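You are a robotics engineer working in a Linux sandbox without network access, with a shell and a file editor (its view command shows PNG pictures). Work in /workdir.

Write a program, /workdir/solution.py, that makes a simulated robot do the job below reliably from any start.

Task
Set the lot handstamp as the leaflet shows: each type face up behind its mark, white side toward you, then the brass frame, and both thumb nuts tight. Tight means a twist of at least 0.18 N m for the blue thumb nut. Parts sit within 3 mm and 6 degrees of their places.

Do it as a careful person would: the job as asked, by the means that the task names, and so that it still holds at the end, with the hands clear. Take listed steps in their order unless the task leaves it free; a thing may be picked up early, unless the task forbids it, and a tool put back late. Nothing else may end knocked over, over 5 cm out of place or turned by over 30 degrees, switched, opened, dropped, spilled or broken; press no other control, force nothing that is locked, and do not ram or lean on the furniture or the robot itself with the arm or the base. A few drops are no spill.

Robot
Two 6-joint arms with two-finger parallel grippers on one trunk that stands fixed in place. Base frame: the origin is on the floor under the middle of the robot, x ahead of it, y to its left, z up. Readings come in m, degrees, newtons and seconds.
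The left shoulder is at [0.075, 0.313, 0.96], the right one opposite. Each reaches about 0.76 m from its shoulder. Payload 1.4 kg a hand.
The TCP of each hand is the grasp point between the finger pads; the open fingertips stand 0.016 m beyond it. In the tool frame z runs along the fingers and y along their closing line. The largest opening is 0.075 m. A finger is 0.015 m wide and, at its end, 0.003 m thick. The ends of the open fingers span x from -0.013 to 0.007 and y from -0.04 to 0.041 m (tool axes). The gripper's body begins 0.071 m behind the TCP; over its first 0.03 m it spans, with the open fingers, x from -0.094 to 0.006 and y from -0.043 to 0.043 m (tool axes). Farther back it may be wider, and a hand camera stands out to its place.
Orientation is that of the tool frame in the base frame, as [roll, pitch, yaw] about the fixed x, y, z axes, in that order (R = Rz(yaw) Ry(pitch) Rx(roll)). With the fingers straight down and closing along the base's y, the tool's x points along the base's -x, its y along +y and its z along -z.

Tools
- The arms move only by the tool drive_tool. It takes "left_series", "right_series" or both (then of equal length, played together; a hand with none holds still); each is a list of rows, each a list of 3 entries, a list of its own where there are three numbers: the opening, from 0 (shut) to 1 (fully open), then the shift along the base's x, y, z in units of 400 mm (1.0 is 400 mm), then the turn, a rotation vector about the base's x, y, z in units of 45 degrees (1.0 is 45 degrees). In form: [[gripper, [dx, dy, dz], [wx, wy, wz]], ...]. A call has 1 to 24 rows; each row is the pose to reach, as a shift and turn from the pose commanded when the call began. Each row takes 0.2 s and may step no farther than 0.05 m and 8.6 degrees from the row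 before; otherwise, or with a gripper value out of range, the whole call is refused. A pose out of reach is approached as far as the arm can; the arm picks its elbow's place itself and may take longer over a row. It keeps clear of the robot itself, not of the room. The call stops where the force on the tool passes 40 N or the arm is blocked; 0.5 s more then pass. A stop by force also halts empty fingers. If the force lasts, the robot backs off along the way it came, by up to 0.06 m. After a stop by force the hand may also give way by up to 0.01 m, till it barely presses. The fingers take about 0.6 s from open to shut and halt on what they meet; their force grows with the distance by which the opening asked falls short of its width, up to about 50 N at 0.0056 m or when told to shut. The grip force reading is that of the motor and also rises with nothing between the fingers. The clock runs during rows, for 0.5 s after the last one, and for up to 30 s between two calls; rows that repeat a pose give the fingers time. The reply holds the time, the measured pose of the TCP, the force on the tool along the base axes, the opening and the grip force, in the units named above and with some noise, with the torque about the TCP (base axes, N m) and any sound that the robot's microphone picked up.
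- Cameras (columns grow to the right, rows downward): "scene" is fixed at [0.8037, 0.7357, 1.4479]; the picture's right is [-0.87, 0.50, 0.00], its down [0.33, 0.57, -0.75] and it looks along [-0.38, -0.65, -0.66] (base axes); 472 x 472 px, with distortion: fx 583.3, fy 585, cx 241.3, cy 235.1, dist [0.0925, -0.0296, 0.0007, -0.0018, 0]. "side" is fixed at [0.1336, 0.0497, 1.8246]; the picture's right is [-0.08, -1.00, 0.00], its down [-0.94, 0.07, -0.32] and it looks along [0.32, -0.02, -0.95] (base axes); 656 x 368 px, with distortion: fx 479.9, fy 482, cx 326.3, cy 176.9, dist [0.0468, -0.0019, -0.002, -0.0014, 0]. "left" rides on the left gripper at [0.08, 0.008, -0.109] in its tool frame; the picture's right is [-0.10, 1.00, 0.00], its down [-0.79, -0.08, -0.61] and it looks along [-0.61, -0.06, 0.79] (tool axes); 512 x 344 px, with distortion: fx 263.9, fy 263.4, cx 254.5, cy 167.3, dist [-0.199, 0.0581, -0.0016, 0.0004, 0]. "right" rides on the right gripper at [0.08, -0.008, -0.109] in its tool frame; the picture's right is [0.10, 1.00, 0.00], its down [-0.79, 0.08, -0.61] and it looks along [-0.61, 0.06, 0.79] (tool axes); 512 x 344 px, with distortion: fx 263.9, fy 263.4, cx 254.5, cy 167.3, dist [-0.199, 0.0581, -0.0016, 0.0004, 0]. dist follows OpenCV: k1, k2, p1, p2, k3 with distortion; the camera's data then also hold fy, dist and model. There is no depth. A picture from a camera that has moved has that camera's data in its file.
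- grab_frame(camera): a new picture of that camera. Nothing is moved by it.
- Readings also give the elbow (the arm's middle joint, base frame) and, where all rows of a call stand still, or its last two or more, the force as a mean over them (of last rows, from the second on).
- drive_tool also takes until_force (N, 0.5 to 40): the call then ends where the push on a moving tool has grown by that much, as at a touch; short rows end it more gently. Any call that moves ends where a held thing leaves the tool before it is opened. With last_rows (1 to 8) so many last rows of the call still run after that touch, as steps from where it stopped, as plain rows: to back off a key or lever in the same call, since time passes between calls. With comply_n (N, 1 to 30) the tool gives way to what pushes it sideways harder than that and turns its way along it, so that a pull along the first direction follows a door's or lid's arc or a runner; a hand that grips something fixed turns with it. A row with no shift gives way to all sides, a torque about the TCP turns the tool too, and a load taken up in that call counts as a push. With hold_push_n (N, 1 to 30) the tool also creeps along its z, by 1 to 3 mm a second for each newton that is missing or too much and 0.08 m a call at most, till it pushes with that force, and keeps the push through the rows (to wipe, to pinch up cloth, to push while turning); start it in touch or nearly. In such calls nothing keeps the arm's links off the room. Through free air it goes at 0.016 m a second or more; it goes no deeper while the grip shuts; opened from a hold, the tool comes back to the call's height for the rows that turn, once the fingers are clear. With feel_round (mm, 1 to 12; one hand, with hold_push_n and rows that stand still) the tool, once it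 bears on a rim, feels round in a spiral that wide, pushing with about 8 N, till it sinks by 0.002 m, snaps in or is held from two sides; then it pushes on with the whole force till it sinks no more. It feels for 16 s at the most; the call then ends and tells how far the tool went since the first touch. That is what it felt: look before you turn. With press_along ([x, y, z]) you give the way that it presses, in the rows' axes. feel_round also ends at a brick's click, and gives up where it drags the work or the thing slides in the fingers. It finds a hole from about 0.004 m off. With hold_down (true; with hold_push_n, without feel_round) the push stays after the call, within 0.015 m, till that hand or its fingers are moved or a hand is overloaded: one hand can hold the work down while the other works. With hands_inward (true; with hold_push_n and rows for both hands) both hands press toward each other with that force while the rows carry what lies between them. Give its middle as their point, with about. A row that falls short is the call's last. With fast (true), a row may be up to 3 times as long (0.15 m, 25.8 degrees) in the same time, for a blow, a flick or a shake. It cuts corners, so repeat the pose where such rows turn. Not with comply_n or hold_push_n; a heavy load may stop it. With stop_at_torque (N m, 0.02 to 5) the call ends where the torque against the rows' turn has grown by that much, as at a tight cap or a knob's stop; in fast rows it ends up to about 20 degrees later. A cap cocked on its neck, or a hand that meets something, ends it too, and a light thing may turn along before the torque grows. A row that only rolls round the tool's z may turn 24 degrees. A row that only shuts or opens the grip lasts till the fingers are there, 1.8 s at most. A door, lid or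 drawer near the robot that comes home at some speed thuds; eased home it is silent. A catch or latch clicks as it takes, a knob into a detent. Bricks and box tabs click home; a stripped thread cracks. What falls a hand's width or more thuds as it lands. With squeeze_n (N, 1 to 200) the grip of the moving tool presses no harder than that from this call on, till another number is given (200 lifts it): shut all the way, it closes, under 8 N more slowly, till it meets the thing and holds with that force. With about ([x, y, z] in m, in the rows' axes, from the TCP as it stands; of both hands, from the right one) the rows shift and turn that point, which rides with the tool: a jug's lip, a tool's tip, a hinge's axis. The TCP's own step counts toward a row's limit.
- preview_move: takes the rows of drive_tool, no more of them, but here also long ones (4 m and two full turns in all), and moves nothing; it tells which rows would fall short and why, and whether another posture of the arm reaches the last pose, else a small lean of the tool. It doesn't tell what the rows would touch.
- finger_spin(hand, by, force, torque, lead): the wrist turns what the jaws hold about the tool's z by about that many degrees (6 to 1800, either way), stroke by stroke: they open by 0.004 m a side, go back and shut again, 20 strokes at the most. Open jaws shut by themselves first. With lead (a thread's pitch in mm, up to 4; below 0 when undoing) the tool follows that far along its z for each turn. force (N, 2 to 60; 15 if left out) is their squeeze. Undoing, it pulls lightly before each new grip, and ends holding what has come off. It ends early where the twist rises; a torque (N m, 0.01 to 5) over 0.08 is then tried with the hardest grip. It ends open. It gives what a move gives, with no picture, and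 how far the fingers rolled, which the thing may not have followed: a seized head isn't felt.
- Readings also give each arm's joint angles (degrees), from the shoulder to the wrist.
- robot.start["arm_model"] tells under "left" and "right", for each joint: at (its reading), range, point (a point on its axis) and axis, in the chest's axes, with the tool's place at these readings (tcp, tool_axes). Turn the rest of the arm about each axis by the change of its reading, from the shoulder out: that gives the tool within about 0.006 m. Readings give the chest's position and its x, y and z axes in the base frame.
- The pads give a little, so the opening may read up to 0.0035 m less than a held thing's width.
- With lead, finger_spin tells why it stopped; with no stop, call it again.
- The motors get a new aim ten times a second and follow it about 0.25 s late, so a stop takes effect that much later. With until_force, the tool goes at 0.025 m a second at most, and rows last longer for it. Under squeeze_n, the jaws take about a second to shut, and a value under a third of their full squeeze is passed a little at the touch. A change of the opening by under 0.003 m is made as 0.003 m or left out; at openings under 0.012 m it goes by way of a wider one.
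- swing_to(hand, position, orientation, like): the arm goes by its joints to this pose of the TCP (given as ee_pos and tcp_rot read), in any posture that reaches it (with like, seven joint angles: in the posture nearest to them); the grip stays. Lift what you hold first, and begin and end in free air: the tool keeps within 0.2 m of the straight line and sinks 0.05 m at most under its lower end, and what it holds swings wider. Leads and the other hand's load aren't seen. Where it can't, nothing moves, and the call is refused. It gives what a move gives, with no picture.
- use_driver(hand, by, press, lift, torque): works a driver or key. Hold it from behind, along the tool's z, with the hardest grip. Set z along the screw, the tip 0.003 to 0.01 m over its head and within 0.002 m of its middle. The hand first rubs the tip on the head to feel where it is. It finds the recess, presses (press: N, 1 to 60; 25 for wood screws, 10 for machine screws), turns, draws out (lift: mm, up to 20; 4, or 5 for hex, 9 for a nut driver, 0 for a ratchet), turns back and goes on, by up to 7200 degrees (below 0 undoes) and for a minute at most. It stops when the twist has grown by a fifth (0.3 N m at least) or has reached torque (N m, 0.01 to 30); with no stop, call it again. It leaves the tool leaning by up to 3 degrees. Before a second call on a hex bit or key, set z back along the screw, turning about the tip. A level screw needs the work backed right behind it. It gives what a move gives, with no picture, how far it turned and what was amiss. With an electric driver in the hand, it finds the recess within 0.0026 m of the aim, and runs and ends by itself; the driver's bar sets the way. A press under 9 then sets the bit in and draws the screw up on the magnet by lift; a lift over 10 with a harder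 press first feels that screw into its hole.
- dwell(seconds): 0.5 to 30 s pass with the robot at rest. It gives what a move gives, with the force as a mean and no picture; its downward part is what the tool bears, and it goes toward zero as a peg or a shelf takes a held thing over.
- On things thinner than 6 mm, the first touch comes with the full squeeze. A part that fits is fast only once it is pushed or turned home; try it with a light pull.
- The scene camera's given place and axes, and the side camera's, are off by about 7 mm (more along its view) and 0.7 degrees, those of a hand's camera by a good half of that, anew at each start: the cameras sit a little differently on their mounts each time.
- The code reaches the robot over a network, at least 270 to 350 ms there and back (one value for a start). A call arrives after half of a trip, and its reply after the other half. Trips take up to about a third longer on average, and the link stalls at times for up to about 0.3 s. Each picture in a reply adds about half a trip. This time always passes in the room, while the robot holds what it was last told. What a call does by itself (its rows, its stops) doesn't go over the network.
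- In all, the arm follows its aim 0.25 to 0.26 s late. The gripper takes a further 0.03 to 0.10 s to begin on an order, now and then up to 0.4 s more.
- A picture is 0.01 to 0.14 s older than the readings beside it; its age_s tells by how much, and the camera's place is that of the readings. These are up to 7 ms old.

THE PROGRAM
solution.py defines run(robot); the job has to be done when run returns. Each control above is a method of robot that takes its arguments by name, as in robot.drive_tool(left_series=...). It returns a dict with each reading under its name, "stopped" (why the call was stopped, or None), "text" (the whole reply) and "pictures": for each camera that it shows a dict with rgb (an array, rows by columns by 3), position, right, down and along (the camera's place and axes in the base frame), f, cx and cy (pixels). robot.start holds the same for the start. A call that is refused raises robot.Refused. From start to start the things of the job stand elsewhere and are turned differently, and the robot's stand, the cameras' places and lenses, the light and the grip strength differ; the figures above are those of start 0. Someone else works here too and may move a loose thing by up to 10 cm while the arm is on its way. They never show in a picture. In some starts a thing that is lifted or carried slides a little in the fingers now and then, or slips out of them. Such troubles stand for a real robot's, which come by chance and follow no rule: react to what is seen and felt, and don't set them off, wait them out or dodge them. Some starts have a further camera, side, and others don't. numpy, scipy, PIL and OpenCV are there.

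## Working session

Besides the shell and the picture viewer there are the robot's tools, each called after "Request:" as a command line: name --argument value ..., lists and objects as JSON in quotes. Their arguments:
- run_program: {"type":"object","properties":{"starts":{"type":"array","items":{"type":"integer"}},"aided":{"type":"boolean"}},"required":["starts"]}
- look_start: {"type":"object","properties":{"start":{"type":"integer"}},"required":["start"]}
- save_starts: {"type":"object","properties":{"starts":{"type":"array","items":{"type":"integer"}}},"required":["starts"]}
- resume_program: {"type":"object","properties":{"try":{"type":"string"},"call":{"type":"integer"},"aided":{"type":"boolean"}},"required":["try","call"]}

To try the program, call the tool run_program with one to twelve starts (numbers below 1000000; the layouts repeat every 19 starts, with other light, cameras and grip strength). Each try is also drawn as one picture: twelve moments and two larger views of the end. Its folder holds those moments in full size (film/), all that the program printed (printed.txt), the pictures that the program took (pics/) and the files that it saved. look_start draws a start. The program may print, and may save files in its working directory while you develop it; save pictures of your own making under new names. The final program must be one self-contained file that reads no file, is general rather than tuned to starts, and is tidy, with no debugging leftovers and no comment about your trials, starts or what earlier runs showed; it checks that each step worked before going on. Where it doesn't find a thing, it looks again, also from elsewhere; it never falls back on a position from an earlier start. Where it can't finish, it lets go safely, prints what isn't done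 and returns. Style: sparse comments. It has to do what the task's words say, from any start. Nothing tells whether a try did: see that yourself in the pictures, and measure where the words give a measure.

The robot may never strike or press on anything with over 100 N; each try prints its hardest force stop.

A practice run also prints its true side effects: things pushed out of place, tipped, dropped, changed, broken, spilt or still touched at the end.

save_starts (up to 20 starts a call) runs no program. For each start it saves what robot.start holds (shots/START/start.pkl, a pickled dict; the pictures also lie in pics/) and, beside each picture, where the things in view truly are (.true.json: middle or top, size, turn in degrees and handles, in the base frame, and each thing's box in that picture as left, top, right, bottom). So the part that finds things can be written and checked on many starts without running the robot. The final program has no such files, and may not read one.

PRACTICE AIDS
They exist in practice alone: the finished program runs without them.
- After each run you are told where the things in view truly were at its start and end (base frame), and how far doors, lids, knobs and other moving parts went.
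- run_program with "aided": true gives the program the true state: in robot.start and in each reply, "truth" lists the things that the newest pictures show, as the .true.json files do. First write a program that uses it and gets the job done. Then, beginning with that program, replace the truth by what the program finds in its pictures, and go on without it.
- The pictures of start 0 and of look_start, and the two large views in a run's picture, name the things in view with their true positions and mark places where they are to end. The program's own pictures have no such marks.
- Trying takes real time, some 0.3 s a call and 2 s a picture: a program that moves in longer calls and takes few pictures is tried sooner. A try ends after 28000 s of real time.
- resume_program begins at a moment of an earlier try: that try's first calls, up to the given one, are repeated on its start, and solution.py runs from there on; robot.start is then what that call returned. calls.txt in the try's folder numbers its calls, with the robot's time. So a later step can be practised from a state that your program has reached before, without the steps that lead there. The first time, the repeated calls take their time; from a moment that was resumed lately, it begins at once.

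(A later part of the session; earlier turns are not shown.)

```bash
cd /workdir && cat src/f_bench.py
```

```text
# ------------------------------------------------------------------- bench

class Bench:
    """The arms and all that is known of the things before them."""

    def __init__(self, robot):
        self.robot = robot
        self.rng = np.random.default_rng(0)
        self.arms = [Arm(robot, side) for side in ('left', 'right')]
        self.board, self.block, self.leaflet = self.bodies = [make_board(), make_block(), make_leaflet()]
        self.active = self.view = None
        self.found, self.last_seen = {}, {}
        self.whim, self.grudges = 0, collections.Counter()

    def loose(self):
        return [b for b in self.bodies if b.kind != 'fixed' and b.holder is None and not b.seated]

    def place_of(self, body):
        return body.T

    def obstacles(self, *without):
        return Boxes([b for body in self.bodies if body.holder is None and body not in without
                      for b in body.solid.placed(self.place_of(body))])

    def whims(self, count, size=0):
        """Random costs, so that what has failed is next tried in another way."""
        return (size + self.whim) * self.rng.random(count)

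    def forget(self, body):
        self.bodies.remove(body)
        self.last_seen[body.name] = body.middle

    # Moving

    def travel(self, arm, goal, opening=None):
        """Goes to a tool pose by a low and short way that keeps clear of everything."""
        obstacles, ends = self.obstacles(), np.array([arm.tool, goal])
        load = carried(arm.grip, arm.held.outline) if arm.held else None
        at_ends = clearance(arm, obstacles, ends, opening or arm.opening, load)
        if arm.joints_for(goal)[1] < 2 or at_ends[1] < 0:
            raise Trouble('a pose is out of the %s hand\'s reach' % arm.side)

        def tried(vias):
            q, room = arm.joints_for(np.array([*vias, goal]))
            path = arm.paced(np.vstack([arm.joints, q[:-1][room[:-1] > 3], q[-1]]))
            tools = arm.tools_at(path)
            needed = (at_ends - 1.5 + 0.2 * norm(tools[:, None, :3, 3] - ends[:, :3, 3], axis=-1)).min(1).clip(max=14)
            return (clearance(arm, obstacles, tools, opening or arm.opening, load) - needed).min(), path, vias

        def ways():
            for level, front in itertools.product((0, 92, 120, 150), (np.inf, 5, -35, -80, -130)):
                rises = np.maximum(level - ends[:, 2, 3], 0)
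                # Beside the leaflet the way bends outward.
                outer = [shifted(T, (-0.25 * rise, -15 * (T[0, 3] > 60 > front), rise)) for T, rise in zip(ends, rises)]
                inner = [shifted(T, X * min(front - T[0, 3], 0)) for T in outer]
                yield outer[0], *inner, outer[1]
            for _ in range(80):
                yield [shifted(T, self.rng.normal(0, 18, 3)) for T in best[2]]

        best = -np.inf,
        for vias in ways():
            best = max(best, tried(vias), key=by_first)
            if best[0] >= 0:
                break
        if best[0] < -6:
            raise Trouble('no free way for the %s hand' % arm.side)
        arm.follow(best[1], opening)

    def park(self, arm):
        goal = arm.base @ pose((230, 480 * arm.mirror, 950), DOWN)
        if norm(gap(goal, arm.tool)[:3]) > 40:
            self.travel(arm, goal)

    def use(self, arm):
        if self.active is not arm:
            self.park(self.arms[1 - self.arms.index(arm)])
            self.active = arm

    def view_from(self, target, distance, arms=None, facing=None, whim=0, spare=15, opening=FULL_OPENING):
        """Brings a hand to where a point lies some way beyond its fingertips, in its camera's sight."""
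        ways = np.array(list(itertools.product(range(-120, 121, 20), range(-20, 41 if facing is None else 26, 15), (1, 1.35))))
        tools = np.array([grip_pose(target, yaw, tilt) @ pose(-Z * distance * far) for yaw, tilt, far in ways])
        yaws, tilts, fars = ways.T
        taste = (yaws / 60) ** 2 if facing is None else 12 * np.sin((yaws - facing) * DEG) ** 2
        taste = taste + ((tilts - 12) / 20) ** 2 + 6 * (fars - 1) + self.whims(len(ways), whim)
        arms, obstacles = arms or self.arms, self.obstacles()
        costs = np.array([reach_costs(arm, tools) + taste + 1.5 * (arm is not self.active) for arm in arms])
        for k, i in zip(*np.unravel_index(np.argsort(costs, None)[:np.isfinite(costs).sum()], costs.shape)):
            eye = (tools[i] @ arms[k].mount)[:3, 3]
            if (clearance(arms[k], obstacles, tools[i:i + 1], opening)[0] > spare
                    and obstacles.cast(eye, unit(target - eye)[None])[0][0] > norm(target - eye) - 45):
                self.use(arms[k])
                self.travel(arms[k], tools[i], opening)
                return arms[k]
        raise Trouble('no place to look from')

    # Seeing

    def place_camera(self, view, doubt):
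        """Moves a view's camera to where the things at rest fit best; gives the share of edges that do."""
        expected = view.T
        edges = Edges(view, self.bodies, 5, [body for body in self.bodies if body.holder is None])
        if len(edges) < 30:
            return 0

        def tried(start, reaches=(8, 5, 3, 2)):
            view.T = start
            return align(view, edges, expected, doubt, reaches), view.T

        best = tried(expected)
        if best[0] < 0.7 or np.trace(doubt[:3, :3]) > 200:
            faces = np.array([carried(b.T, FACE * Z[None])[0] for b in self.bodies if b.kind == 'type'])
            view.T = expected
            best = max([best] + [tried(T) for T in camera_guesses(view, 2 * doubt, faces.reshape(-1, 3))], key=by_first)
        for k in range(60):
            if best[0] > 0.7 - 0.004 * k:
                break
            centre, size = (best[1], 0.1) if k % 2 else (expected, 1 + k / 10)
            start = nudged(centre, self.rng.multivariate_normal(np.zeros(6), size * doubt))
            best = max(best, tried(start, (12, 8, 5, 3, 2)), key=by_first)
        view.T = best[1]
        return best[0]

    def look(self, arm):
        """Takes a picture and updates the arm's calibration and the things in view."""
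        view = self.view = arm.picture()
        expected, self.found = view.T, {}
        for _ in range(2):
            view.T, doubt = expected, arm.camera_doubt()
            self.share = self.place_camera(view, doubt)
            if self.share > 0.4:
                break
            arm.distrust()
        else:
            raise Unseen('the %s camera does not make out the board' % arm.side)
        if arm.held:
            self.follow_held(arm)
        self.edges = Edges(view, self.bodies)
        camera_doubt, found = adjust(view, self.edges, expected, doubt, (5, 4, 3, 3, 2, 2))
        arm.learn(view.T, camera_doubt)
        for body, (T, body_doubt, count, share) in found.items():
            self.found[body] = count, share
            if count < 12 or share < 0.45 or body is self.board:
                continue
            if body.holder:
                arm.grip = arm.mount @ inv(view.T) @ T
            else:
                body.T, body.doubt = T, (body_doubt + body.doubt) / 2
                body.sure |= not body.standing_type and count > 25 and share > 0.6
        arm.carry()

    def fit_alone(self, body):
        """How well one body's edges can be fitted to the last picture, and its pose then."""
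        edges = Edges(self.view, [b for b in self.bodies if b is not body] + [body], only=[body])
        if len(edges) < 12:
            return 0, body.T
        T, _, count, share = adjust(self.view, edges, self.view.T, spread(0.001, 0.001), (5, 4, 3, 2, 2))[1][body]
        return share * min(count / 25, 1), T

    def follow_held(self, arm):
        """Expects the held thing where it was, unless the last picture shows that it has slid or swung."""
        body, tool = arm.held, self.view.T @ inv(arm.mount)
        pads, before, down = tool @ pose(10 * Z), tool @ arm.anchor, tool[:3, 1] * tool[2, 1] - Z
        across = unit(np.cross(tool[:3, 1], pads[:3, 3] - self.view.place))
        A = lever(before[:3, 3] - pads[:3, 3]) @ np.kron(np.eye(2), pads[:3, :3])
        body.doubt = A @ spread((1.2, 0.3, 0.6), (0.5, 1.5, 0.5)) @ A.T

        def moved(T, since):
            shift, swing = np.split(gap(T @ inv(since) @ pads, pads), 2)
            return shift @ across, norm(swing) / DEG

        def fitted(start):
            body.T = start
            share, T = self.fit_alone(body)
            mm, degrees = np.abs(moved(T, before))
            slide = down * moved(T, start)[0] * (down @ across) / max((down @ across) ** 2, 0.1)
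            return (share - 0.03 * min(mm, 3) - 0.012 * mm - 0.015 * degrees,
                    shifted(start, slide) if mm > 1.5 or degrees > 5 else before)

        merit, T = 0, before
        if Boxes(self.board.solid.placed(pose()) + self.block.solid.placed(self.block.T)).distance(
                carried(before, body.outline)).min() > 4:
            slides = (0, 2.5) if body.kind == 'frame' else (0, 2.5, 5, 7.5, 10, -3)
            merit, T = max(map(fitted, [before] + [shifted(tool @ arm.taken, down * mm) for mm in slides]), key=by_first)
            if merit < 0.4:
                swung = [pads @ pose(axes=turn(Y * a * DEG)) @ inv(pads) @ before for a in (-16, -8, 8, 16)]
                merit, T = max(map(fitted, swung + [shifted(T, 3 * down) for T in swung]), key=by_first)
                merit -= 0.1
        body.T = T if merit > 0.45 else before
        arm.anchor = arm.grip = inv(tool) @ body.T

    def in_sight(self, points, body=None, farthest=330):
        """The share of some points that the last picture shows."""
        sight = points - self.view.place
        reach = self.obstacles(body).cast(self.view.place, unit(sight))[0]
        return np.mean(self.view.shows(points) & (norm(sight, axis=1) < np.minimum(reach + 4, farthest)))

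    def is_borne(self, points):
        """Whether a thing with this outline would rest on the board or beside it, and not behind the leaflet."""
        frames = [b for b in self.bodies if b.seated and b.kind == 'frame']
        ground = Boxes([b for body in [self.board, self.block] + frames for b in body.solid.placed(body.T)])
        middle = points.mean(0)
        tops = ground.tops(points - 5 * unit((points - middle) * (1, 1, 0)))
        if abs(tops.max() - points[:, 2].min()) > 3 or middle[0] > 250 or middle[0] > 66 and middle[1] > -80:
            return False
        borne = points[tops > tops.max() - 1, :2] - middle[:2]
        return borne.min(0).max() < 3 and borne.max(0).min() > -3

    def covered_by(self, bodies):
        """The pixels of the last picture that some bodies or the hand cover."""
        mask = self.view.hidden.copy()
        for body in bodies:
            points = carried(body.T, body.outline)
            if self.view.shows(points, 0).any():
                cv2.fillConvexPoly(mask, cv2.convexHull(np.round(self.view.project(points)).astype(np.int32)), 1)
        return cv2.dilate(mask, np.ones((7, 7), np.uint8)) > 0

    def take_stock(self, arm, fallen=None):
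        """Looks, forgets the parts that have left their places and adds those that are new."""
        self.look(arm)
        paint, before = paints(self.view, arm.tint), list(self.bodies)
        for body in self.loose():
            if body.standing_type:
                continue
            support, covered = likeness(self.view, paint, body, body.T[None])
            count, share = self.found.get(body, (0, 1))
            shown = self.in_sight(carried(body.T, body.outline), body)
            if shown > 0.3 and (support[0] < 0.1 * covered[0] or count > 20 and share < 0.4 and not body.sure
                                or count > 25 and share < 0.2):
                self.forget(body)
        self.read_types(paint)
        self.spot_parts(paint, 'nut', make_nut)
        self.spot_parts(paint, 'brass', make_frame)
        if fallen == 'type':
            self.spot_parts(paint, 'type', functools.partial(make_type, '?'))
        if any(body not in before for body in self.bodies):
            self.look(arm)
        if fallen == 'brass' and not any(body.sure for body in self.bodies if body.kind == 'frame'):
            self.spot_askew_frame(paint)

    def read_types(self, paint):
        view, red, top = self.view, paint[RED] > 0.7, CORNERS * (7, 6, 0)

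        def legible(place, farthest=320, flattest=0.55):
            sight = view.place - place
            return norm(sight) < farthest and unit(sight)[2] > flattest and view.shows(place + top).all()

        standing = [b for b in self.loose() if b.standing_type]
        missing = [b for b in standing if legible(b.T[:3, 3] + FACE * Z, 300)
                   and self.in_sight(b.T[:3, 3] + FACE * Z + top, b) == 1 and self.found.get(b, (0, 0))[1] < 0.6]
        for pixel in patches(red & ~self.covered_by(b for b in self.bodies if b.seated or b.holder), 10):
            places = [view.on_level([pixel], level + FACE)[0] for level in LEVELS]
            faces = [Face(view, p) for p in places if legible(p) and self.is_borne(p + top - FACE * Z)]
            face = max(faces, key=lambda f: f.fit - abs(f.T[2, 3]) / 1000, default=None)
            if face is None or face.fit < 0.7:
                continue
            new, close = make_type(face.name[-1], face.T), legible(face.T[:3, 3] + FACE * Z, 260, 0.65)
            body = min(standing, key=lambda b: norm((b.T - face.T)[:2, 3]), default=None)
            if body and norm((body.T - face.T)[:2, 3]) < 11:
                missing = [b for b in missing if b is not body]
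                lead = face.lead(body.name, body.T)
                away = (face.best(face.like(body.name, body.T, 9))[2] - body.T)[:3, 3] * (1, 1, 0)
                if norm(away) < 3 and lead > -0.04 * body.sure:
                    body.sure |= close and lead > 0.04
                    if close and self.found.get(body, (0, 0))[1] < 0.45:
                        body.T, self.found[body] = shifted(body.T, away), (0, 0.5)
                    continue
                if body.sure and not close:
                    continue
                standing.remove(body)
                self.forget(body)
            elif likeness(view, paint, new, new.T[None])[0][0] < 0 and self.fit_alone(new)[0] < 0.6:
                continue
            new.sure = close and face.lead(face.name, face.T) > 0.04
            for twin in self.loose():
                twin.sure &= twin.name != new.name
            self.bodies.append(new)
        for body in missing:
            self.forget(body)

    def spot_parts(self, paint, material, make):
        """Adds parts that lie flat, from patches of their colour that nothing known accounts for."""
        view, sample = self.view, make(pose())
        known = [b for b in self.bodies if b.kind == sample.kind or b.kind != 'fixed' and material == 'type']
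        mask = (paint[MATERIALS.index(material)] > 0.3) & ~self.covered_by(known)
        size = np.ptp(sample.outline, axis=0).max()
        for pixel in patches(cv2.erode(mask.astype(np.uint8), np.ones((3, 3))), 60)[:5]:
            fits = []
            for level, attitude in itertools.product(LEVELS, sample.attitudes()):
                place = view.on_level([pixel], level + 7)[0] - 7 * Z
                seeds = [yawed(place, yaw) for yaw in range(0, 360, 15)]
                seeds = [T for T in seeds if self.is_borne(carried(T @ attitude, sample.outline))]
                if seeds and norm(place - view.place) < 380:
                    sizes = np.array([3, size / 12, 0, 0, 0, 8 * DEG])
                    fits.append(fit_shape(view, paint, sample, seeds, attitude, sizes, self.rng))
            best = 0.5, None
            for _, purity, T in sorted(fits, key=by_first, reverse=True)[:4]:
                points = carried(T, sample.outline)
                if (purity > 0.4 and self.is_borne(points) and self.in_sight(points, farthest=400) > 0.5
                        and self.obstacles(self.board, self.block).distance(points).min() > -3):
                    best = max(best, self.fit_alone(make(T)), key=by_first)
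            if best[1] is not None:
                self.bodies.append(make(best[1]))

    def spot_askew_frame(self, paint):
        """Seeks the frame in any attitude that it can rest in; it is sure once two pictures agree."""
        view, sample, sizes = self.view, make_frame(pose()), np.r_[4, 16, 4, 4 * DEG, 10 * DEG, 4 * DEG]
        formers = [body for body in self.loose() if body.kind == 'frame']
        mask = (paint[BRASS] > 0.3) & ~self.covered_by([self.leaflet])
        obstacles, fits, best = self.obstacles(*formers), [], (0.8, None)
        for pixel in patches(cv2.erode(mask.astype(np.uint8), np.ones((3, 3))), 400)[:2]:
            for level, roll in itertools.product((0, 25, 50), range(-60, 91, 30)):
                place = view.on_level([pixel], level)[0]
                seeds = [yawed(place, yaw) @ pose(y * Y, turn(Y * roll * DEG))
                         for yaw in range(-90, 90, 12) for y in (-40, 0, 40)]
                if norm(place - view.place) < 400 and place[0] < 220:
                    fits.append(fit_shape(view, paint, sample, seeds, pose(), sizes, self.rng))
        for _, _, T in sorted(fits, key=by_first, reverse=True)[:8]:
            frame = make_frame(fit_shape(view, paint, sample, [T], pose(), sizes / 2, self.rng)[2])
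            frame.doubt = spread(4, 5)
            for _ in range(2):
                share, frame.T = self.fit_alone(frame)
            (support,), (covered,) = likeness(view, paint, frame, frame.T[None])
            free = obstacles.distance(carried(frame.T, frame.outline)).min()
            if support > 0.5 * covered and -9 < free < 6:
                best = max(best, (share + 0.6 * support / max(fits, key=by_first)[0] - abs(free) / 40, frame, free), key=by_first)
        if best[1]:
            _, frame, free = best
            frame.T, frame.doubt = shifted(frame.T, -free * Z), spread((2, 2, 1), 2)
            for former in formers:
                apart = norm(carried(frame.T, frame.outline)[:, None] - carried(former.T, frame.outline), axis=-1)
                frame.sure |= apart.min(1).max() < 6
                self.forget(former)
            self.bodies.append(frame)

    def find(self, name, near=np.zeros(3)):
        """The loose part of a name, or else a fallen type that may be it; looks for it as far as needed."""
        grid = np.array(list(itertools.product((-120, -10), range(-290, 291, 145), [15])) + [(120, -160, 15), (120, -290, 15)])
        last = self.last_seen.get(name)
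        places = sorted(grid, key=lambda p: norm(p - (near if last is None else last)))
        places = ([] if last is None else [np.r_[last[:2], 15]]) + places + places
        kin, visited = name.split()[0], []

        def visits(body):
            return sum(norm(body.middle - place) < 15 for place in visited)

        for _ in range(70):
            parts = [b for b in self.loose() if b.name.startswith(kin)]
            parts.sort(key=lambda b: (b.name != name, norm(b.middle - near)))
            for body in parts:
                body.sure |= body.standing_type and body.name != UNREAD and visits(body) > 1
                if body.sure and body.name in (name, UNREAD):
                    return body
            body = next((b for b in parts if not b.sure and visits(b) < 3), None)
            if not body and not places:
                break
            with contextlib.suppress(Trouble):
                if body:
                    visited.append(body.middle)
                    arm = self.view_from(body.middle, 110 if body.kind == 'frame' else 55, whim=4 * (visits(body) - 1),
                                         facing=yaw_of(body.T) if body.standing_type else None)
                else:
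                    arm = self.view_from(places.pop(0), 90, whim=4 * (len(places) < len(grid)))
                self.take_stock(arm, None if body and body.standing_type else kin)
        raise Trouble('the %s was not found' % name)

    # Getting to know the place

    def find_work(self):
        """Places the work frame roughly, from the red type faces in their racks."""
        pictures = self.robot.start['pictures']
        for attempt in range(4):
            finds = {name: find_board(View(p, camera_pose(p))) for name, p in pictures.items()}
            good = [T for name, (filled, T) in finds.items()
                    if filled >= 7 and (attempt or name not in ('left', 'right'))]
            if good:
                origin = nudged(good[0], np.mean([gap(T, good[0]) for T in good], 0))
                for arm in self.arms:
                    arm.base = inv(origin)
                return
            for arm in self.arms[:attempt]:
                arm.slide(grip_pose((300, (300 - 40 * attempt) * arm.mirror, 1020), -20 * arm.mirror, 0))
            pictures = {name: self.robot.grab_frame(camera=name)['pictures'][name] for name in pictures}
        raise Trouble('the stamp board was not found')

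    def calibrate(self, arm, target):
        """Fits a hand's camera to its fingers, and the arm to the board."""
        mount = arm.mount
        for whim in (0, 3, 6, 9):
            self.view_from(target, 150, [arm], whim=whim, spare=40, opening=30)
            shots = [(arm.picture(), arm.opening)]
            arm.set_opening(FULL_OPENING)
            score, arm.mount = fit_mount(shots + [(arm.picture(), arm.opening)], mount, arm.mirror, self.rng)
            if score > 0.45 - 0.04 * whim:
                with contextlib.suppress(Unseen):
                    self.look(arm)
                    arm.tint = board_tint(self.view, self.bodies)
                    return
        raise Trouble('the %s camera does not make out the board' % arm.side)

    def survey(self):
        self.find_work()
        self.bodies += [make_type('?', pose((*place, 0))) for place in RACK_PLACES]
        for arm in self.arms:
            rack = np.r_[RACK_PLACES[RACK_PLACES[:, 1] * arm.mirror > 0].mean(0), FACE]
            self.calibrate(arm, rack - 30 * arm.mirror * Y)
            self.take_stock(self.view_from(rack, 70, [arm]))
        self.find(FRAME, np.array([120, -200, 15]))
        for whim in (0, 3, 6):
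            arm = self.view_from(BLOCK_TOP * Z, 60, whim=whim)
            self.look(arm)
            self.look(arm)
            if self.found.get(self.block, (0, 0))[1] > 0.7:
                self.block.print_edges = learn_marks(self.view, self.block)
                return
        raise Trouble('the block was not made out')
```

```bash
cd /workdir && cat src/e_plan.py src/x14.py tmp/p.py && cat src/dev.py
```

```text
# ---------------------------------------------------------------- planning

def grip_pose(tip, yaw, tilt, lean=0):
    """The tool with the middle of its fingertips at `tip`, tilted about its closing line."""
    R = turn(Y * -lean * DEG) @ turn(Z * yaw * DEG) @ turn(Y * -tilt * DEG) @ DOWN
    return pose(np.asarray(tip, float) - 16 * R[:, 2], R)


def nut_grip(yaw, tilt):
    return grip_pose(turn(Z * yaw * DEG) @ (4 * np.tan(tilt * DEG) - 3, 0, 3 + 0.06 * abs(tilt)), yaw, tilt)


class Grip:
    """A way to hold a thing: the tool in its frame, also as it is set down, its width and a cost."""

    def __init__(self, tool, width, cost, seats=True, down=None):
        self.tool, self.width, self.cost, self.seats = tool, width, cost, seats
        self.down = tool if down is None else down
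        self.opening = width + (10 if width > 30 else 14)


@functools.cache
def grips_for(kind):
    grips = []
    if kind == 'type':
        for yaw in (0, 90, 180, -90):
            along, width = turn(Z * yaw * DEG) @ X, 16 if yaw % 180 else TYPE_WIDTH
            for tilt, off in itertools.product((0, *range(-50, -19, 5), -10, 10, *range(20, 51, 5)), (-5.5, -4, -2, 0, 2, 4, 5.5)):
                tip = along * (off + 6 * np.tan(tilt * DEG)) + Z * (20.5 + 0.04 * abs(tilt))
                grips.append(Grip(grip_pose(tip, yaw, tilt), width, (tilt / 22) ** 2 + (off / 4) ** 2, width == 16))
            # A type that lies is held askew and rights itself the last bit as it is set down.
            for tilt, side in itertools.product(range(45, 136, 5), (-1, 1)):
                tool = grip_pose(side * 0.5 * along + 21 * Z, yaw, side * tilt)
                tipped = pose(2.2 * Z, turn(np.cross(Z, along) * side * 13 * DEG))
                grips.append(Grip(tool, width, 9, False, tipped @ tool))
    elif kind == 'nut':
        for yaw, tilt in itertools.product(range(0, 360, 30), range(-40, 41, 10)):
            grips.append(Grip(nut_grip(yaw, tilt), 26, (tilt / 22) ** 2))
    else:
        # Far away the frame is only reached with the hand leaning across it.
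        for yaw, tilt, lean in itertools.product((90, -90), range(-30, 31, 10), (-20, -10, 0, 7, 10, 13, 16, 18, 20)):
            low = 2.5 + 0.05 * abs(tilt)
            tool = grip_pose(Z * (low - 0.22 * abs(lean)), yaw, tilt, lean)
            tool = shifted(tool, Z * max(-11.2 - carried(tool, finger_points(50, [16], 20))[:, 2].min(), 0))
            grips.append(Grip(tool, 40, (tilt / 22) ** 2 + abs(lean) / 3, lean == 0, grip_pose(Z * low, yaw, tilt)))
        # Where it has fallen it may have to be taken by one of its long bars.
        for yaw, tilt, lean, side, along, depth in itertools.product((90, -90), (-20, 0, 20), range(-15, 91, 15),
                                                                     (-1, 1), (0, -30, 30), (1.5, 3.5)):
            tool = grip_pose((14.5 * side, along, 4), yaw, tilt, -side * lean) @ pose(depth * Z)
            rolled = pose(axes=turn(Y * -side * min(lean, 60) * DEG))
            grips.append(Grip(tool, 12, 15 - depth + (abs(tilt) + abs(along) + abs(lean)) / 15, False, rolled @ tool))
    return grips


def clearance(arm, obstacles, tools, opening, load=None):
    """Least distance between the obstacles and the hand, with what it carries, at each tool pose."""
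    centres, radii = hand_balls(round(opening))
    if load is not None:
        centres, radii = np.vstack([centres, load]), np.r_[radii, np.zeros(len(load))]
    least = []
    for T in tools:
        near = obstacles.around(T[:3, 3] - 30 * T[:3, 2], 140)
        least.append(min((near.distance(carried(T, centres)) - radii).min(), near.distance(arm.motor_rims(T)).min() - 4))
    return np.array(least)


def reach_costs(arm, tools):
    """How near the arm's limits each tool pose lies; infinite where it can't be come down to."""
    cost = np.full(tools.shape[:-2], np.inf)
    downward = tools[..., 2, 2] < -0.6
    if downward.any():
        room = arm.joints_for(np.array([tools[downward], shifted(tools[downward], Z * 45)]))[1].min(0)
        cost[downward] = np.interp(room, (8, 18, 25, 32, 40), (12, 4.5, 2, 0.7, 0), left=np.inf)
    return cost


def room_cost(arm, obstacles, tool, grip, seating=False):
    """How tightly the hand fits at a tool pose; infinite where it doesn't."""
    openings = [grip.width - 1] if seating else [grip.width, grip.opening]
    free = np.array([clearance(arm, obstacles, [tool], opening)[0] for opening in openings])
    least = 1.5 if seating and grip.width < 20 else 0.4
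    return np.inf if free.min() < least else 4 * np.mean(np.maximum(1 - free / 3.75, 0) ** 2)

# ---- drop tests
_send2 = Arm.send
COUNT = {'n': None}
def send2(self, aims, openings, may_stop=False, **k):
    if self.held and COUNT['n'] is not None and not may_stop:
        n = COUNT['n']
        if n < len(aims):
            COUNT['n'] = None; aims = aims[:n + 2]; o = np.zeros(len(aims)); o[n:] = min(self.way.width + 25, 75)
            _send2(self, aims, o, True, **k); log('   DROP', self.held.name, sp(self.held.T)); self.read(self.robot.dwell(seconds=1))
            raise Trouble('dropped')
        COUNT['n'] -= len(aims)
    return _send2(self, aims, openings, may_stop, **k)
Arm.send = send2
def truth(job, word):
    things = job.robot.last.get('truth') or []
    things = things.get('things', []) if isinstance(things, dict) else things
    return ['%s y%.0f t%s' % (np.array(t['centre']) * 1000 - job.org, t['yaw'] + 90, t.get('tilt')) for t in things if word in t['name']]
_askew = Job.spot_askew_frame
def askew(self, paint):
    _askew(self, paint); log('   askew', *[short(b) + '!' * int(b.sure) for b in self.loose() if b.kind == 'frame'], 'TRUE', *truth(self, 'frame'))
Dev.spot_askew_frame = askew
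def frame_drops(job, rounds, seed):
    rng = np.random.default_rng(seed); goal = job.block.T @ pose(Z * BLOCK_TOP)
    def take():
        job.clear_block(FRAME); return job.fetch(FRAME, goal)
    for i in range(rounds):
        t0 = max(a.reply['clock'] for a in job.arms); arm = job.persist(take); _print('round', i, 'took %.0f s' % (max(a.reply['clock'] for a in job.arms) - t0))
        starts = [pose((115, -213, 55)), pose((-125, rng.uniform(-120, 120), 33))]
        try:
            for T in starts[::1 if rng.random() < 0.7 else -1]:
                if arm.joints_for(T @ inv(arm.grip))[1] > 8: break
            job.travel(arm, T @ inv(arm.grip)); n0 = len(job.robot.log)
            COUNT['n'] = int(rng.integers(3, 18) if T[0, 3] > 0 else rng.integers(1, 9))
            job.travel(arm, shifted(goal, Z * 47) @ inv(arm.grip)); COUNT['n'] = 0
            arm.slide(shifted(goal, Z * 32 + np.r_[rng.normal(0, 3, 2), 0]) @ inv(arm.grip), 4)
        except Trouble as t: log(t)
        COUNT['n'] = None; job.persist(job.clear_hand); job.look(job.view_from(job.last_seen[FRAME] * (1, 1, 0), 130)); _print('  lies', *truth(job, 'frame'))
def main(robot):
    job = resume(robot, CK); finish(job, lambda: frame_drops(job, ROUNDS, SEED))
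CK, ROUNDS, SEED = '050_start181/c229.ck', 8, 1

# ---- development harness
import pickle, time, sys, traceback, io
np.set_printoptions(precision=1, suppress=True, linewidth=170)
NAMES = {'letter l': 'L', 'letter o': 'O', 'letter t': 'T', 'letter e': 'E', 'letter f': 'F', 'figure one': '1', 'figure two': '2', 'figure three': '3', 'figure four': '4', 'figure five': '5', 'figure seven': '7', 'figure nine': '9'}
def s6(g): return '[%.1f %.1f %.1f | %.1f %.1f %.1f]' % (*g[:3], *(g[3:] / DEG))
def sp(T): return s6(gap(T, pose()))
TRACE = []
def log(*a): TRACE.append(' '.join(map(str, a)))
_print = print
def print(*a): _print(*a); log('>>', *a)
class Proxy:
    def __init__(s, r): s.r = r; s.n = 0; s.start = r.start; s.Refused = r.Refused; s.log = []; s.last = r.start
    def __getattr__(s, k):
        f = getattr(s.r, k)
        def g(**kw):
            s.n += 1; out = f(**kw); s.last = out
            s.log.append((k, kw, {a: b for a, b in out.items() if a != 'pictures'}))
            if out.get('stopped'): log('   STOP', out['stopped'])
            for l in out.get('text', '').split('\n'):
                if 'sound' in l or 'thud' in l or 'click' in l or 'crack' in l: log('   SOUND', l)
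            return out
        return g
def resume(robot, f):
    class U(pickle.Unpickler):
        def find_class(s, m, n): return globals()[n] if n in globals() and isinstance(globals()[n], type) else super().find_class(m, n)
    j, Dev.n = U(open('/workdir/runs/' + f, 'rb')).load(); j.robot = robot; j.grudges = collections.Counter(); j.leaflet = j.bodies[2]
    for a in j.arms: a.robot = robot
    return j
def fz(a): return 'F%s M%s o%.1f f%.0f' % (a.reply[a.side + '_contact_force'], a.reply[a.side + '_wrist_torque'], a.opening, a.reply[a.side + '_finger_force'])
def gs(g):
    R = g.tool[:3, :3]; return 'y%d t%d c%.1f' % (round(np.degrees(np.arctan2(-R[0, 1], R[1, 1]))), round(np.degrees(np.arccos(-R[2, 2]))), g.cost)
def short(x):
    if isinstance(x, Arm): return x.side
    if isinstance(x, Body): return x.name + sp(x.T)
    if isinstance(x, Grip): return gs(x)
    if isinstance(x, np.ndarray): return sp(x) if x.shape == (4, 4) else str(x)
    if isinstance(x, (list, tuple)): return '(' + ' '.join(map(short, x)) + ')' if len(x) < 9 else '...'
    if isinstance(x, float): return '%.1f' % x
    return str(x)
def origin(start):
    things = start['truth']; things = things['things'] if isinstance(things, dict) else things
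    c = np.array([t['centre'][:2] for t in things if t['name'].endswith('type')]) * 1000
    best = max(((x, y) for x in (428, 478, 528) for y in range(-100, 101, 50)), key=lambda o: (norm(c[:, None] - o - RACK_PLACES, axis=-1) < 3).sum())
    return np.array((*best, 722.))
class Dev(Job):
    n = 0; org = None
    def look(self, arm):
        before = arm.tool; self.edges = None; g0 = arm.anchor
        pre = dict(marks=self.block.print_edges, bodies=[(b.name, b.T.copy(), b.doubt.copy(), b.holder is not None, b.seated) for b in self.bodies], tool=before, doubt=arm.camera_doubt(), mount=arm.mount, opening=arm.opening, side=arm.side, tint=arm.tint, grip=arm.grip, reading=arm.reading)
        try: super().look(arm); ok = True
        except Unseen: ok = False
        v = self.view; Dev.n += 1
        im = cv2.resize((255 * (v.rgb[:, :, ::-1] / 255) ** .7).astype(np.uint8), None, fx=2, fy=2, interpolation=cv2.INTER_CUBIC)
        if self.edges is not None and len(self.edges):
            e = self.edges; o, w, p, r = e.measure(v, np.array([b.T for b in e.bodies]), 2)
            for u, good in zip(v.project(p), abs(o) < 1): cv2.circle(im, tuple((((u + .5) * 2 - .5) * 16).astype(int)), 8, (0, 255, 0) if good else (255, 0, 255), -1, cv2.LINE_AA, 4)
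        cv2.imwrite('k%03d.jpg' % Dev.n, im[::-1, ::-1], [cv2.IMWRITE_JPEG_QUALITY, 85])
        pre.update(pic=dict(rgb=v.rgb, f=v.focal[0], fy=v.focal[1], cx=v.centre[0], cy=v.centre[1], dist=v.dist), T=v.T, after=[b.T.copy() for b in self.bodies], truth=self.robot.last.get('truth'))
        pickle.dump(pre, open('k%03d.pkl' % Dev.n, 'wb'))
        slid = gap(pose(-10 * Z) @ arm.anchor @ inv(pose(-10 * Z) @ g0), pose()) if arm.held else None
        tr = ''; things = self.robot.last.get('truth') or []
        if isinstance(things, dict): things = things.get('things', [])
        if things and self.org is None: self.org = origin(self.robot.start)
        if things and arm.held:
            b = arm.held; pts = carried(b.T, b.outline); mid = carried(b.T, ((b.outline.min(0) + b.outline.max(0)) / 2)[None])[0]
            c = [t for t in things if t['name'].split()[-1] == b.kind]
            if c:
                t = min(c, key=lambda t: norm(np.array(t['centre']) * 1000 - self.org - mid))
                tr = ' TRUE%s y%.0f t%.0f/%.0f' % (np.array(t['centre']) * 1000 - self.org - mid, (t['yaw'] + 90 - yaw_of(b.T) + 90) % 180 - 90, t.get('tilt', -1), np.degrees(np.arccos(min(b.T[2, 2], 1))))
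        log('    k%03d %s t%.0f %.2f%s' % (Dev.n, arm.side[0], arm.reply['clock'], self.share, '' if ok else ' FAILED'), s6(gap(arm.tool, before)), ' '.join('%s:%d/%d' % (b.name.split()[-1], 100 * f[1], f[0]) for b, f in self.found.items() if b.kind != 'fixed' and norm(b.T[:3, 3] - arm.tool[:3, 3]) < 90 or b is self.block),
            ('held ' + sp(arm.held.T) + (' SLID ' + s6(slid) if norm(slid[:3]) > 1.5 or norm(slid[3:]) > 3 * DEG else '')) if arm.held else '', tr)
        if not ok: raise Unseen('unseen')
    def take_stock(self, arm, *a):
        before = list(self.bodies); super().take_stock(arm, *a)
        gone = [b for b in before if b not in self.bodies and (b.name != UNREAD or not b.standing_type)]; new = [b for b in self.bodies if b not in before]
        if gone or new: log('   stock', *['-' + short(b) for b in gone], *['+' + short(b) + '!' * int(b.sure) for b in new])
    def work(self, arm, *a):
        super().work(arm, *a); log('     work', sp(inv(self.block.T) @ arm.held.T), fz(arm))
    def ck(self, name):
        r = self.robot; self.robot = None; v = self.view; self.view = self.edges = None
        for a in self.arms: a.robot = None; a.reply = {k: x for k, x in a.reply.items() if k != 'pictures'}
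        pickle.dump((self, Dev.n), open(name + '.ck', 'wb')); self.robot = r; self.view = v
        for a in self.arms: a.robot = r
        log('checkpoint', name, 'call', r.n)
    def persist(self, step, *a, **k):
        self.ck('c%d' % self.robot.n); t = time.process_time()
        def wrapped(*b):
            try: return step(*b)
            except Trouble: raise
            except Exception: print(traceback.format_exc()); raise
        try: return super().persist(wrapped, *a, **k)
        finally: log('done', step.__name__, 'clock %.0f cpu %.0f' % (max(a.reply['clock'] for a in self.arms), time.process_time() - t)); open('trace.txt', 'w').write('\n'.join(TRACE))
def traced(cls, name, show=False):
    f = getattr(cls, name)
    @functools.wraps(f)
    def g(self, *a, **k):
        if not show: log(' ', name, *map(short, a))
        out = f(self, *a, **k)
        if show: log(' ', name, *map(short, a), '->', short(out))
        return out
    setattr(Dev, name, g)
for _n in ('pick', 'put', 'view_from', 'clear_hand', 'move_aside', 'check_line'): traced(Job, _n)
for _n in ('offset', 'strokes_for'): traced(Job, _n, True)
_tremble, _send = Arm.tremble, Arm.send
def tremble(self, tools, forces=(0, 0, 0), *a, **k):
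    out = _tremble(self, tools, forces, *a, **k)
    if self.held and len(tools) > 2: log('     tremble', 'push' if np.any(forces) else '', sp(self.held.T), fz(self))
    return out
def send(self, aims, openings, may_stop=False, **k):
    out = _send(self, aims, openings, may_stop, **k)
    if may_stop: log('     send', len(aims), sp(self.tool @ inv(pose(axes=DOWN))), fz(self))
    return out
_settle = Arm.settle
def settle(self, goal, within, *a):
    try: _settle(self, goal, within, *a)
    finally:
        if np.abs(gap(goal, self.tool)[:3]).max() > within + 0.5: log('     settle', within, s6(gap(goal, self.tool)), fz(self))
Arm.tremble, Arm.send, Arm.settle = tremble, send, settle
def run(robot):
    p = Proxy(robot)
    try: main(p)
    except Exception: print(traceback.format_exc())
    open('trace.txt', 'w').write('\n'.join(TRACE))
    pickle.dump(p.log, open('log.pkl', 'wb'))
def finish(job, stage):
    for stage in (stage, job.leave):
        try: stage()
        except (Trouble, job.robot.Refused) as trouble: print('Stopped:', trouble)
    print('Not done: ' + ', '.join(job.undone()) if job.undone() else 'The handstamp is set.')
def main(robot):
    job = Dev(robot); finish(job, job.do)
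import types as _t
_m = sys.modules['devmod'] = _t.ModuleType('devmod')
for _k, _v in list(globals().items()):
    if isinstance(_v, type) and _v.__module__ == __name__: _v.__module__ = 'devmod'; setattr(_m, _k, _v)
```

```bash
cd /workdir && grep -n "DROP\|askew\|>>\|pick\|put \|stock" runs/052_start181/trace.txt | cut -c1-230 | head -120
```

```text
2:  pick right brass frame[114.7 -211.7 12.0 | -0.0 0.1 -0.0] y90 t0 c0.0
8:>> Trouble: stopped in row 5 (right hand): the held thing left the tool; the commanded pose is now the measured one
14:   stock +brass frame[115.9 -210.8 12.0 | 0.0 -0.0 -0.1]!
15:  pick right brass frame[115.9 -210.8 12.0 | 0.0 -0.0 -0.1] y90 t10 c0.2
23:   DROP brass frame [-80.4 12.1 59.3 | 1.5 -1.4 -0.2]
36:   askew brass frame[-119.3 2.6 -11.3 | 0.2 1.0 1.1]! TRUE [-120.    3.   -8.] y1 t0
37:   stock +brass frame[-119.3 2.6 -11.3 | 0.2 1.0 1.1]!
38:  pick left brass frame[-119.3 2.6 -11.3 | 0.2 1.0 1.1] y-90 t0 c0.0
41:>> Trouble: no room for the fingers at the brass frame
44:  pick left brass frame[-120.2 2.2 -13.8 | -0.1 -0.8 1.2] y-90 t0 c13.5
46:>> Trouble: no room for the fingers at the brass frame
49:>> Trouble: no way to take the brass frame
54:  pick right brass frame[-119.4 2.5 -14.0 | 0.1 -0.4 1.3] y90 t0 c13.5
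56:   stock -brass frame[-120.0 2.5 -14.0 | 0.3 -0.8 1.3]
57:>> Trouble: the brass frame is not where it was
63:   stock +brass frame[-119.9 2.5 -12.1 | -0.0 0.0 1.3]!
64:  pick right brass frame[-119.9 2.5 -12.1 | -0.0 0.0 1.3] y90 t10 c0.2
72:   DROP brass frame [56.6 -218.7 75.1 | 0.6 -2.7 0.1]
83:   askew TRUE [  72. -224.   11.] y0 t22
86:   askew TRUE [  72. -224.   11.] y0 t22
89:   askew TRUE [  72. -224.   11.] y0 t22
92:   askew brass frame[73.3 -223.5 7.5 | -0.2 -21.1 -0.2] TRUE [  72. -224.   11.] y0 t22
93:   stock +brass frame[73.3 -223.5 7.5 | -0.2 -21.1 -0.2]
96:   askew brass frame[71.4 -224.4 8.9 | 0.9 -17.5 0.6] TRUE [  72. -224.   11.] y0 t22
99:   askew TRUE [  72. -224.   11.] y0 t22
100:   stock -brass frame[71.4 -224.4 8.9 | 0.9 -17.5 0.6]
103:   askew brass frame[81.1 -223.3 7.0 | 3.5 -41.4 1.7] TRUE [  72. -224.   11.] y0 t22
104:   stock +brass frame[81.1 -223.3 7.0 | 3.5 -41.4 1.7]
107:   askew TRUE [  72. -224.   11.] y0 t22
108:   stock -brass frame[81.1 -223.3 7.0 | 3.5 -41.4 1.7]
111:   askew brass frame[56.1 -224.3 15.7 | 5.3 -18.3 5.7] TRUE [  72. -224.   11.] y0 t22
112:   stock +brass frame[56.1 -224.3 15.7 | 5.3 -18.3 5.7]
115:   askew TRUE [  72. -224.   11.] y0 t22
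116:   stock -brass frame[56.1 -224.3 15.7 | 5.3 -18.3 5.7]
119:   askew brass frame[81.7 -222.9 7.7 | 0.8 -22.8 0.8] TRUE [  72. -224.   11.] y0 t22
120:   stock +brass frame[81.7 -222.9 7.7 | 0.8 -22.8 0.8]
123:   askew brass frame[62.4 -215.0 23.2 | -2.9 -76.8 -0.2] TRUE [  72. -224.   11.] y0 t22
124:   stock -brass frame[81.7 -222.9 7.7 | 0.8 -22.8 0.8] +brass frame[62.4 -215.0 23.2 | -2.9 -76.8 -0.2]
127:   askew brass frame[74.1 -223.9 7.9 | -0.4 -21.4 -0.3] TRUE [  72. -224.   11.] y0 t22
128:   stock -brass frame[62.4 -215.0 23.2 | -2.9 -76.8 -0.2] +brass frame[74.1 -223.9 7.9 | -0.4 -21.4 -0.3]
131:  pick right brass frame[73.1 -223.0 7.0 | -0.1 -21.0 0.1] y90 t10 c3.3
137:  put right [-110.0 0.0 -12.0 | 0.0 0.0 0.0]
140:  pick left brass frame[-108.8 1.9 -12.0 | -0.1 0.0 0.2] y-90 t0 c0.0
148:   DROP brass frame [-29.3 -3.6 85.7 | -1.2 -1.4 0.2]
159:   askew brass frame[-45.5 -7.8 7.2 | -0.5 -19.2 -0.7] TRUE [-47.  -8.  11.] y0 t19
160:   stock +brass frame[-45.5 -7.8 7.2 | -0.5 -19.2 -0.7]
163:   askew brass frame[-45.3 -7.9 7.0 | -0.4 -18.7 -0.5]! TRUE [-47.  -8.  11.] y0 t19
164:   stock -brass frame[-45.6 -8.8 5.6 | 0.8 -19.1 -0.1] +brass frame[-45.3 -7.9 7.0 | -0.4 -18.7 -0.5]!
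165:>> Trouble: no way to take the brass frame
169:   askew brass frame[-43.7 -5.8 10.5 | -2.5 -32.7 -1.0] TRUE [-47.  -8.  11.] y0 t19
170:   stock -brass frame[-45.5 -7.9 5.3 | -0.4 -18.9 -0.6] +brass frame[-43.7 -5.8 10.5 | -2.5 -32.7 -1.0]
173:   askew brass frame[-45.1 -8.4 6.5 | -0.2 -18.4 -0.4] TRUE [-47.  -8.  11.] y0 t19
174:   stock -brass frame[-41.7 -8.3 11.3 | -1.9 -31.8 -1.1] +brass frame[-45.1 -8.4 6.5 | -0.2 -18.4 -0.4]
177:>> Trouble: no way to take the brass frame
181:>> Trouble: no way to take the brass frame
185:>> Trouble: no way to take the brass frame
189:   askew brass frame[-42.0 -11.5 5.1 | -0.1 -20.2 -0.1]! TRUE [-47.  -8.  11.] y0 t19
190:   stock -brass frame[-45.5 -7.9 5.2 | -0.4 -18.6 -0.5] +brass frame[-42.0 -11.5 5.1 | -0.1 -20.2 -0.1]!
191:>> Trouble: no way to take the brass frame
195:>> Trouble: no way to take the brass frame
199:>> Trouble: no way to take the brass frame
203:>> Trouble: no way to take the brass frame
205:>> Stopped: no way to take the brass frame
211:>> Not done: brass frame, a tight thumb nut, a tight thumb nut
```

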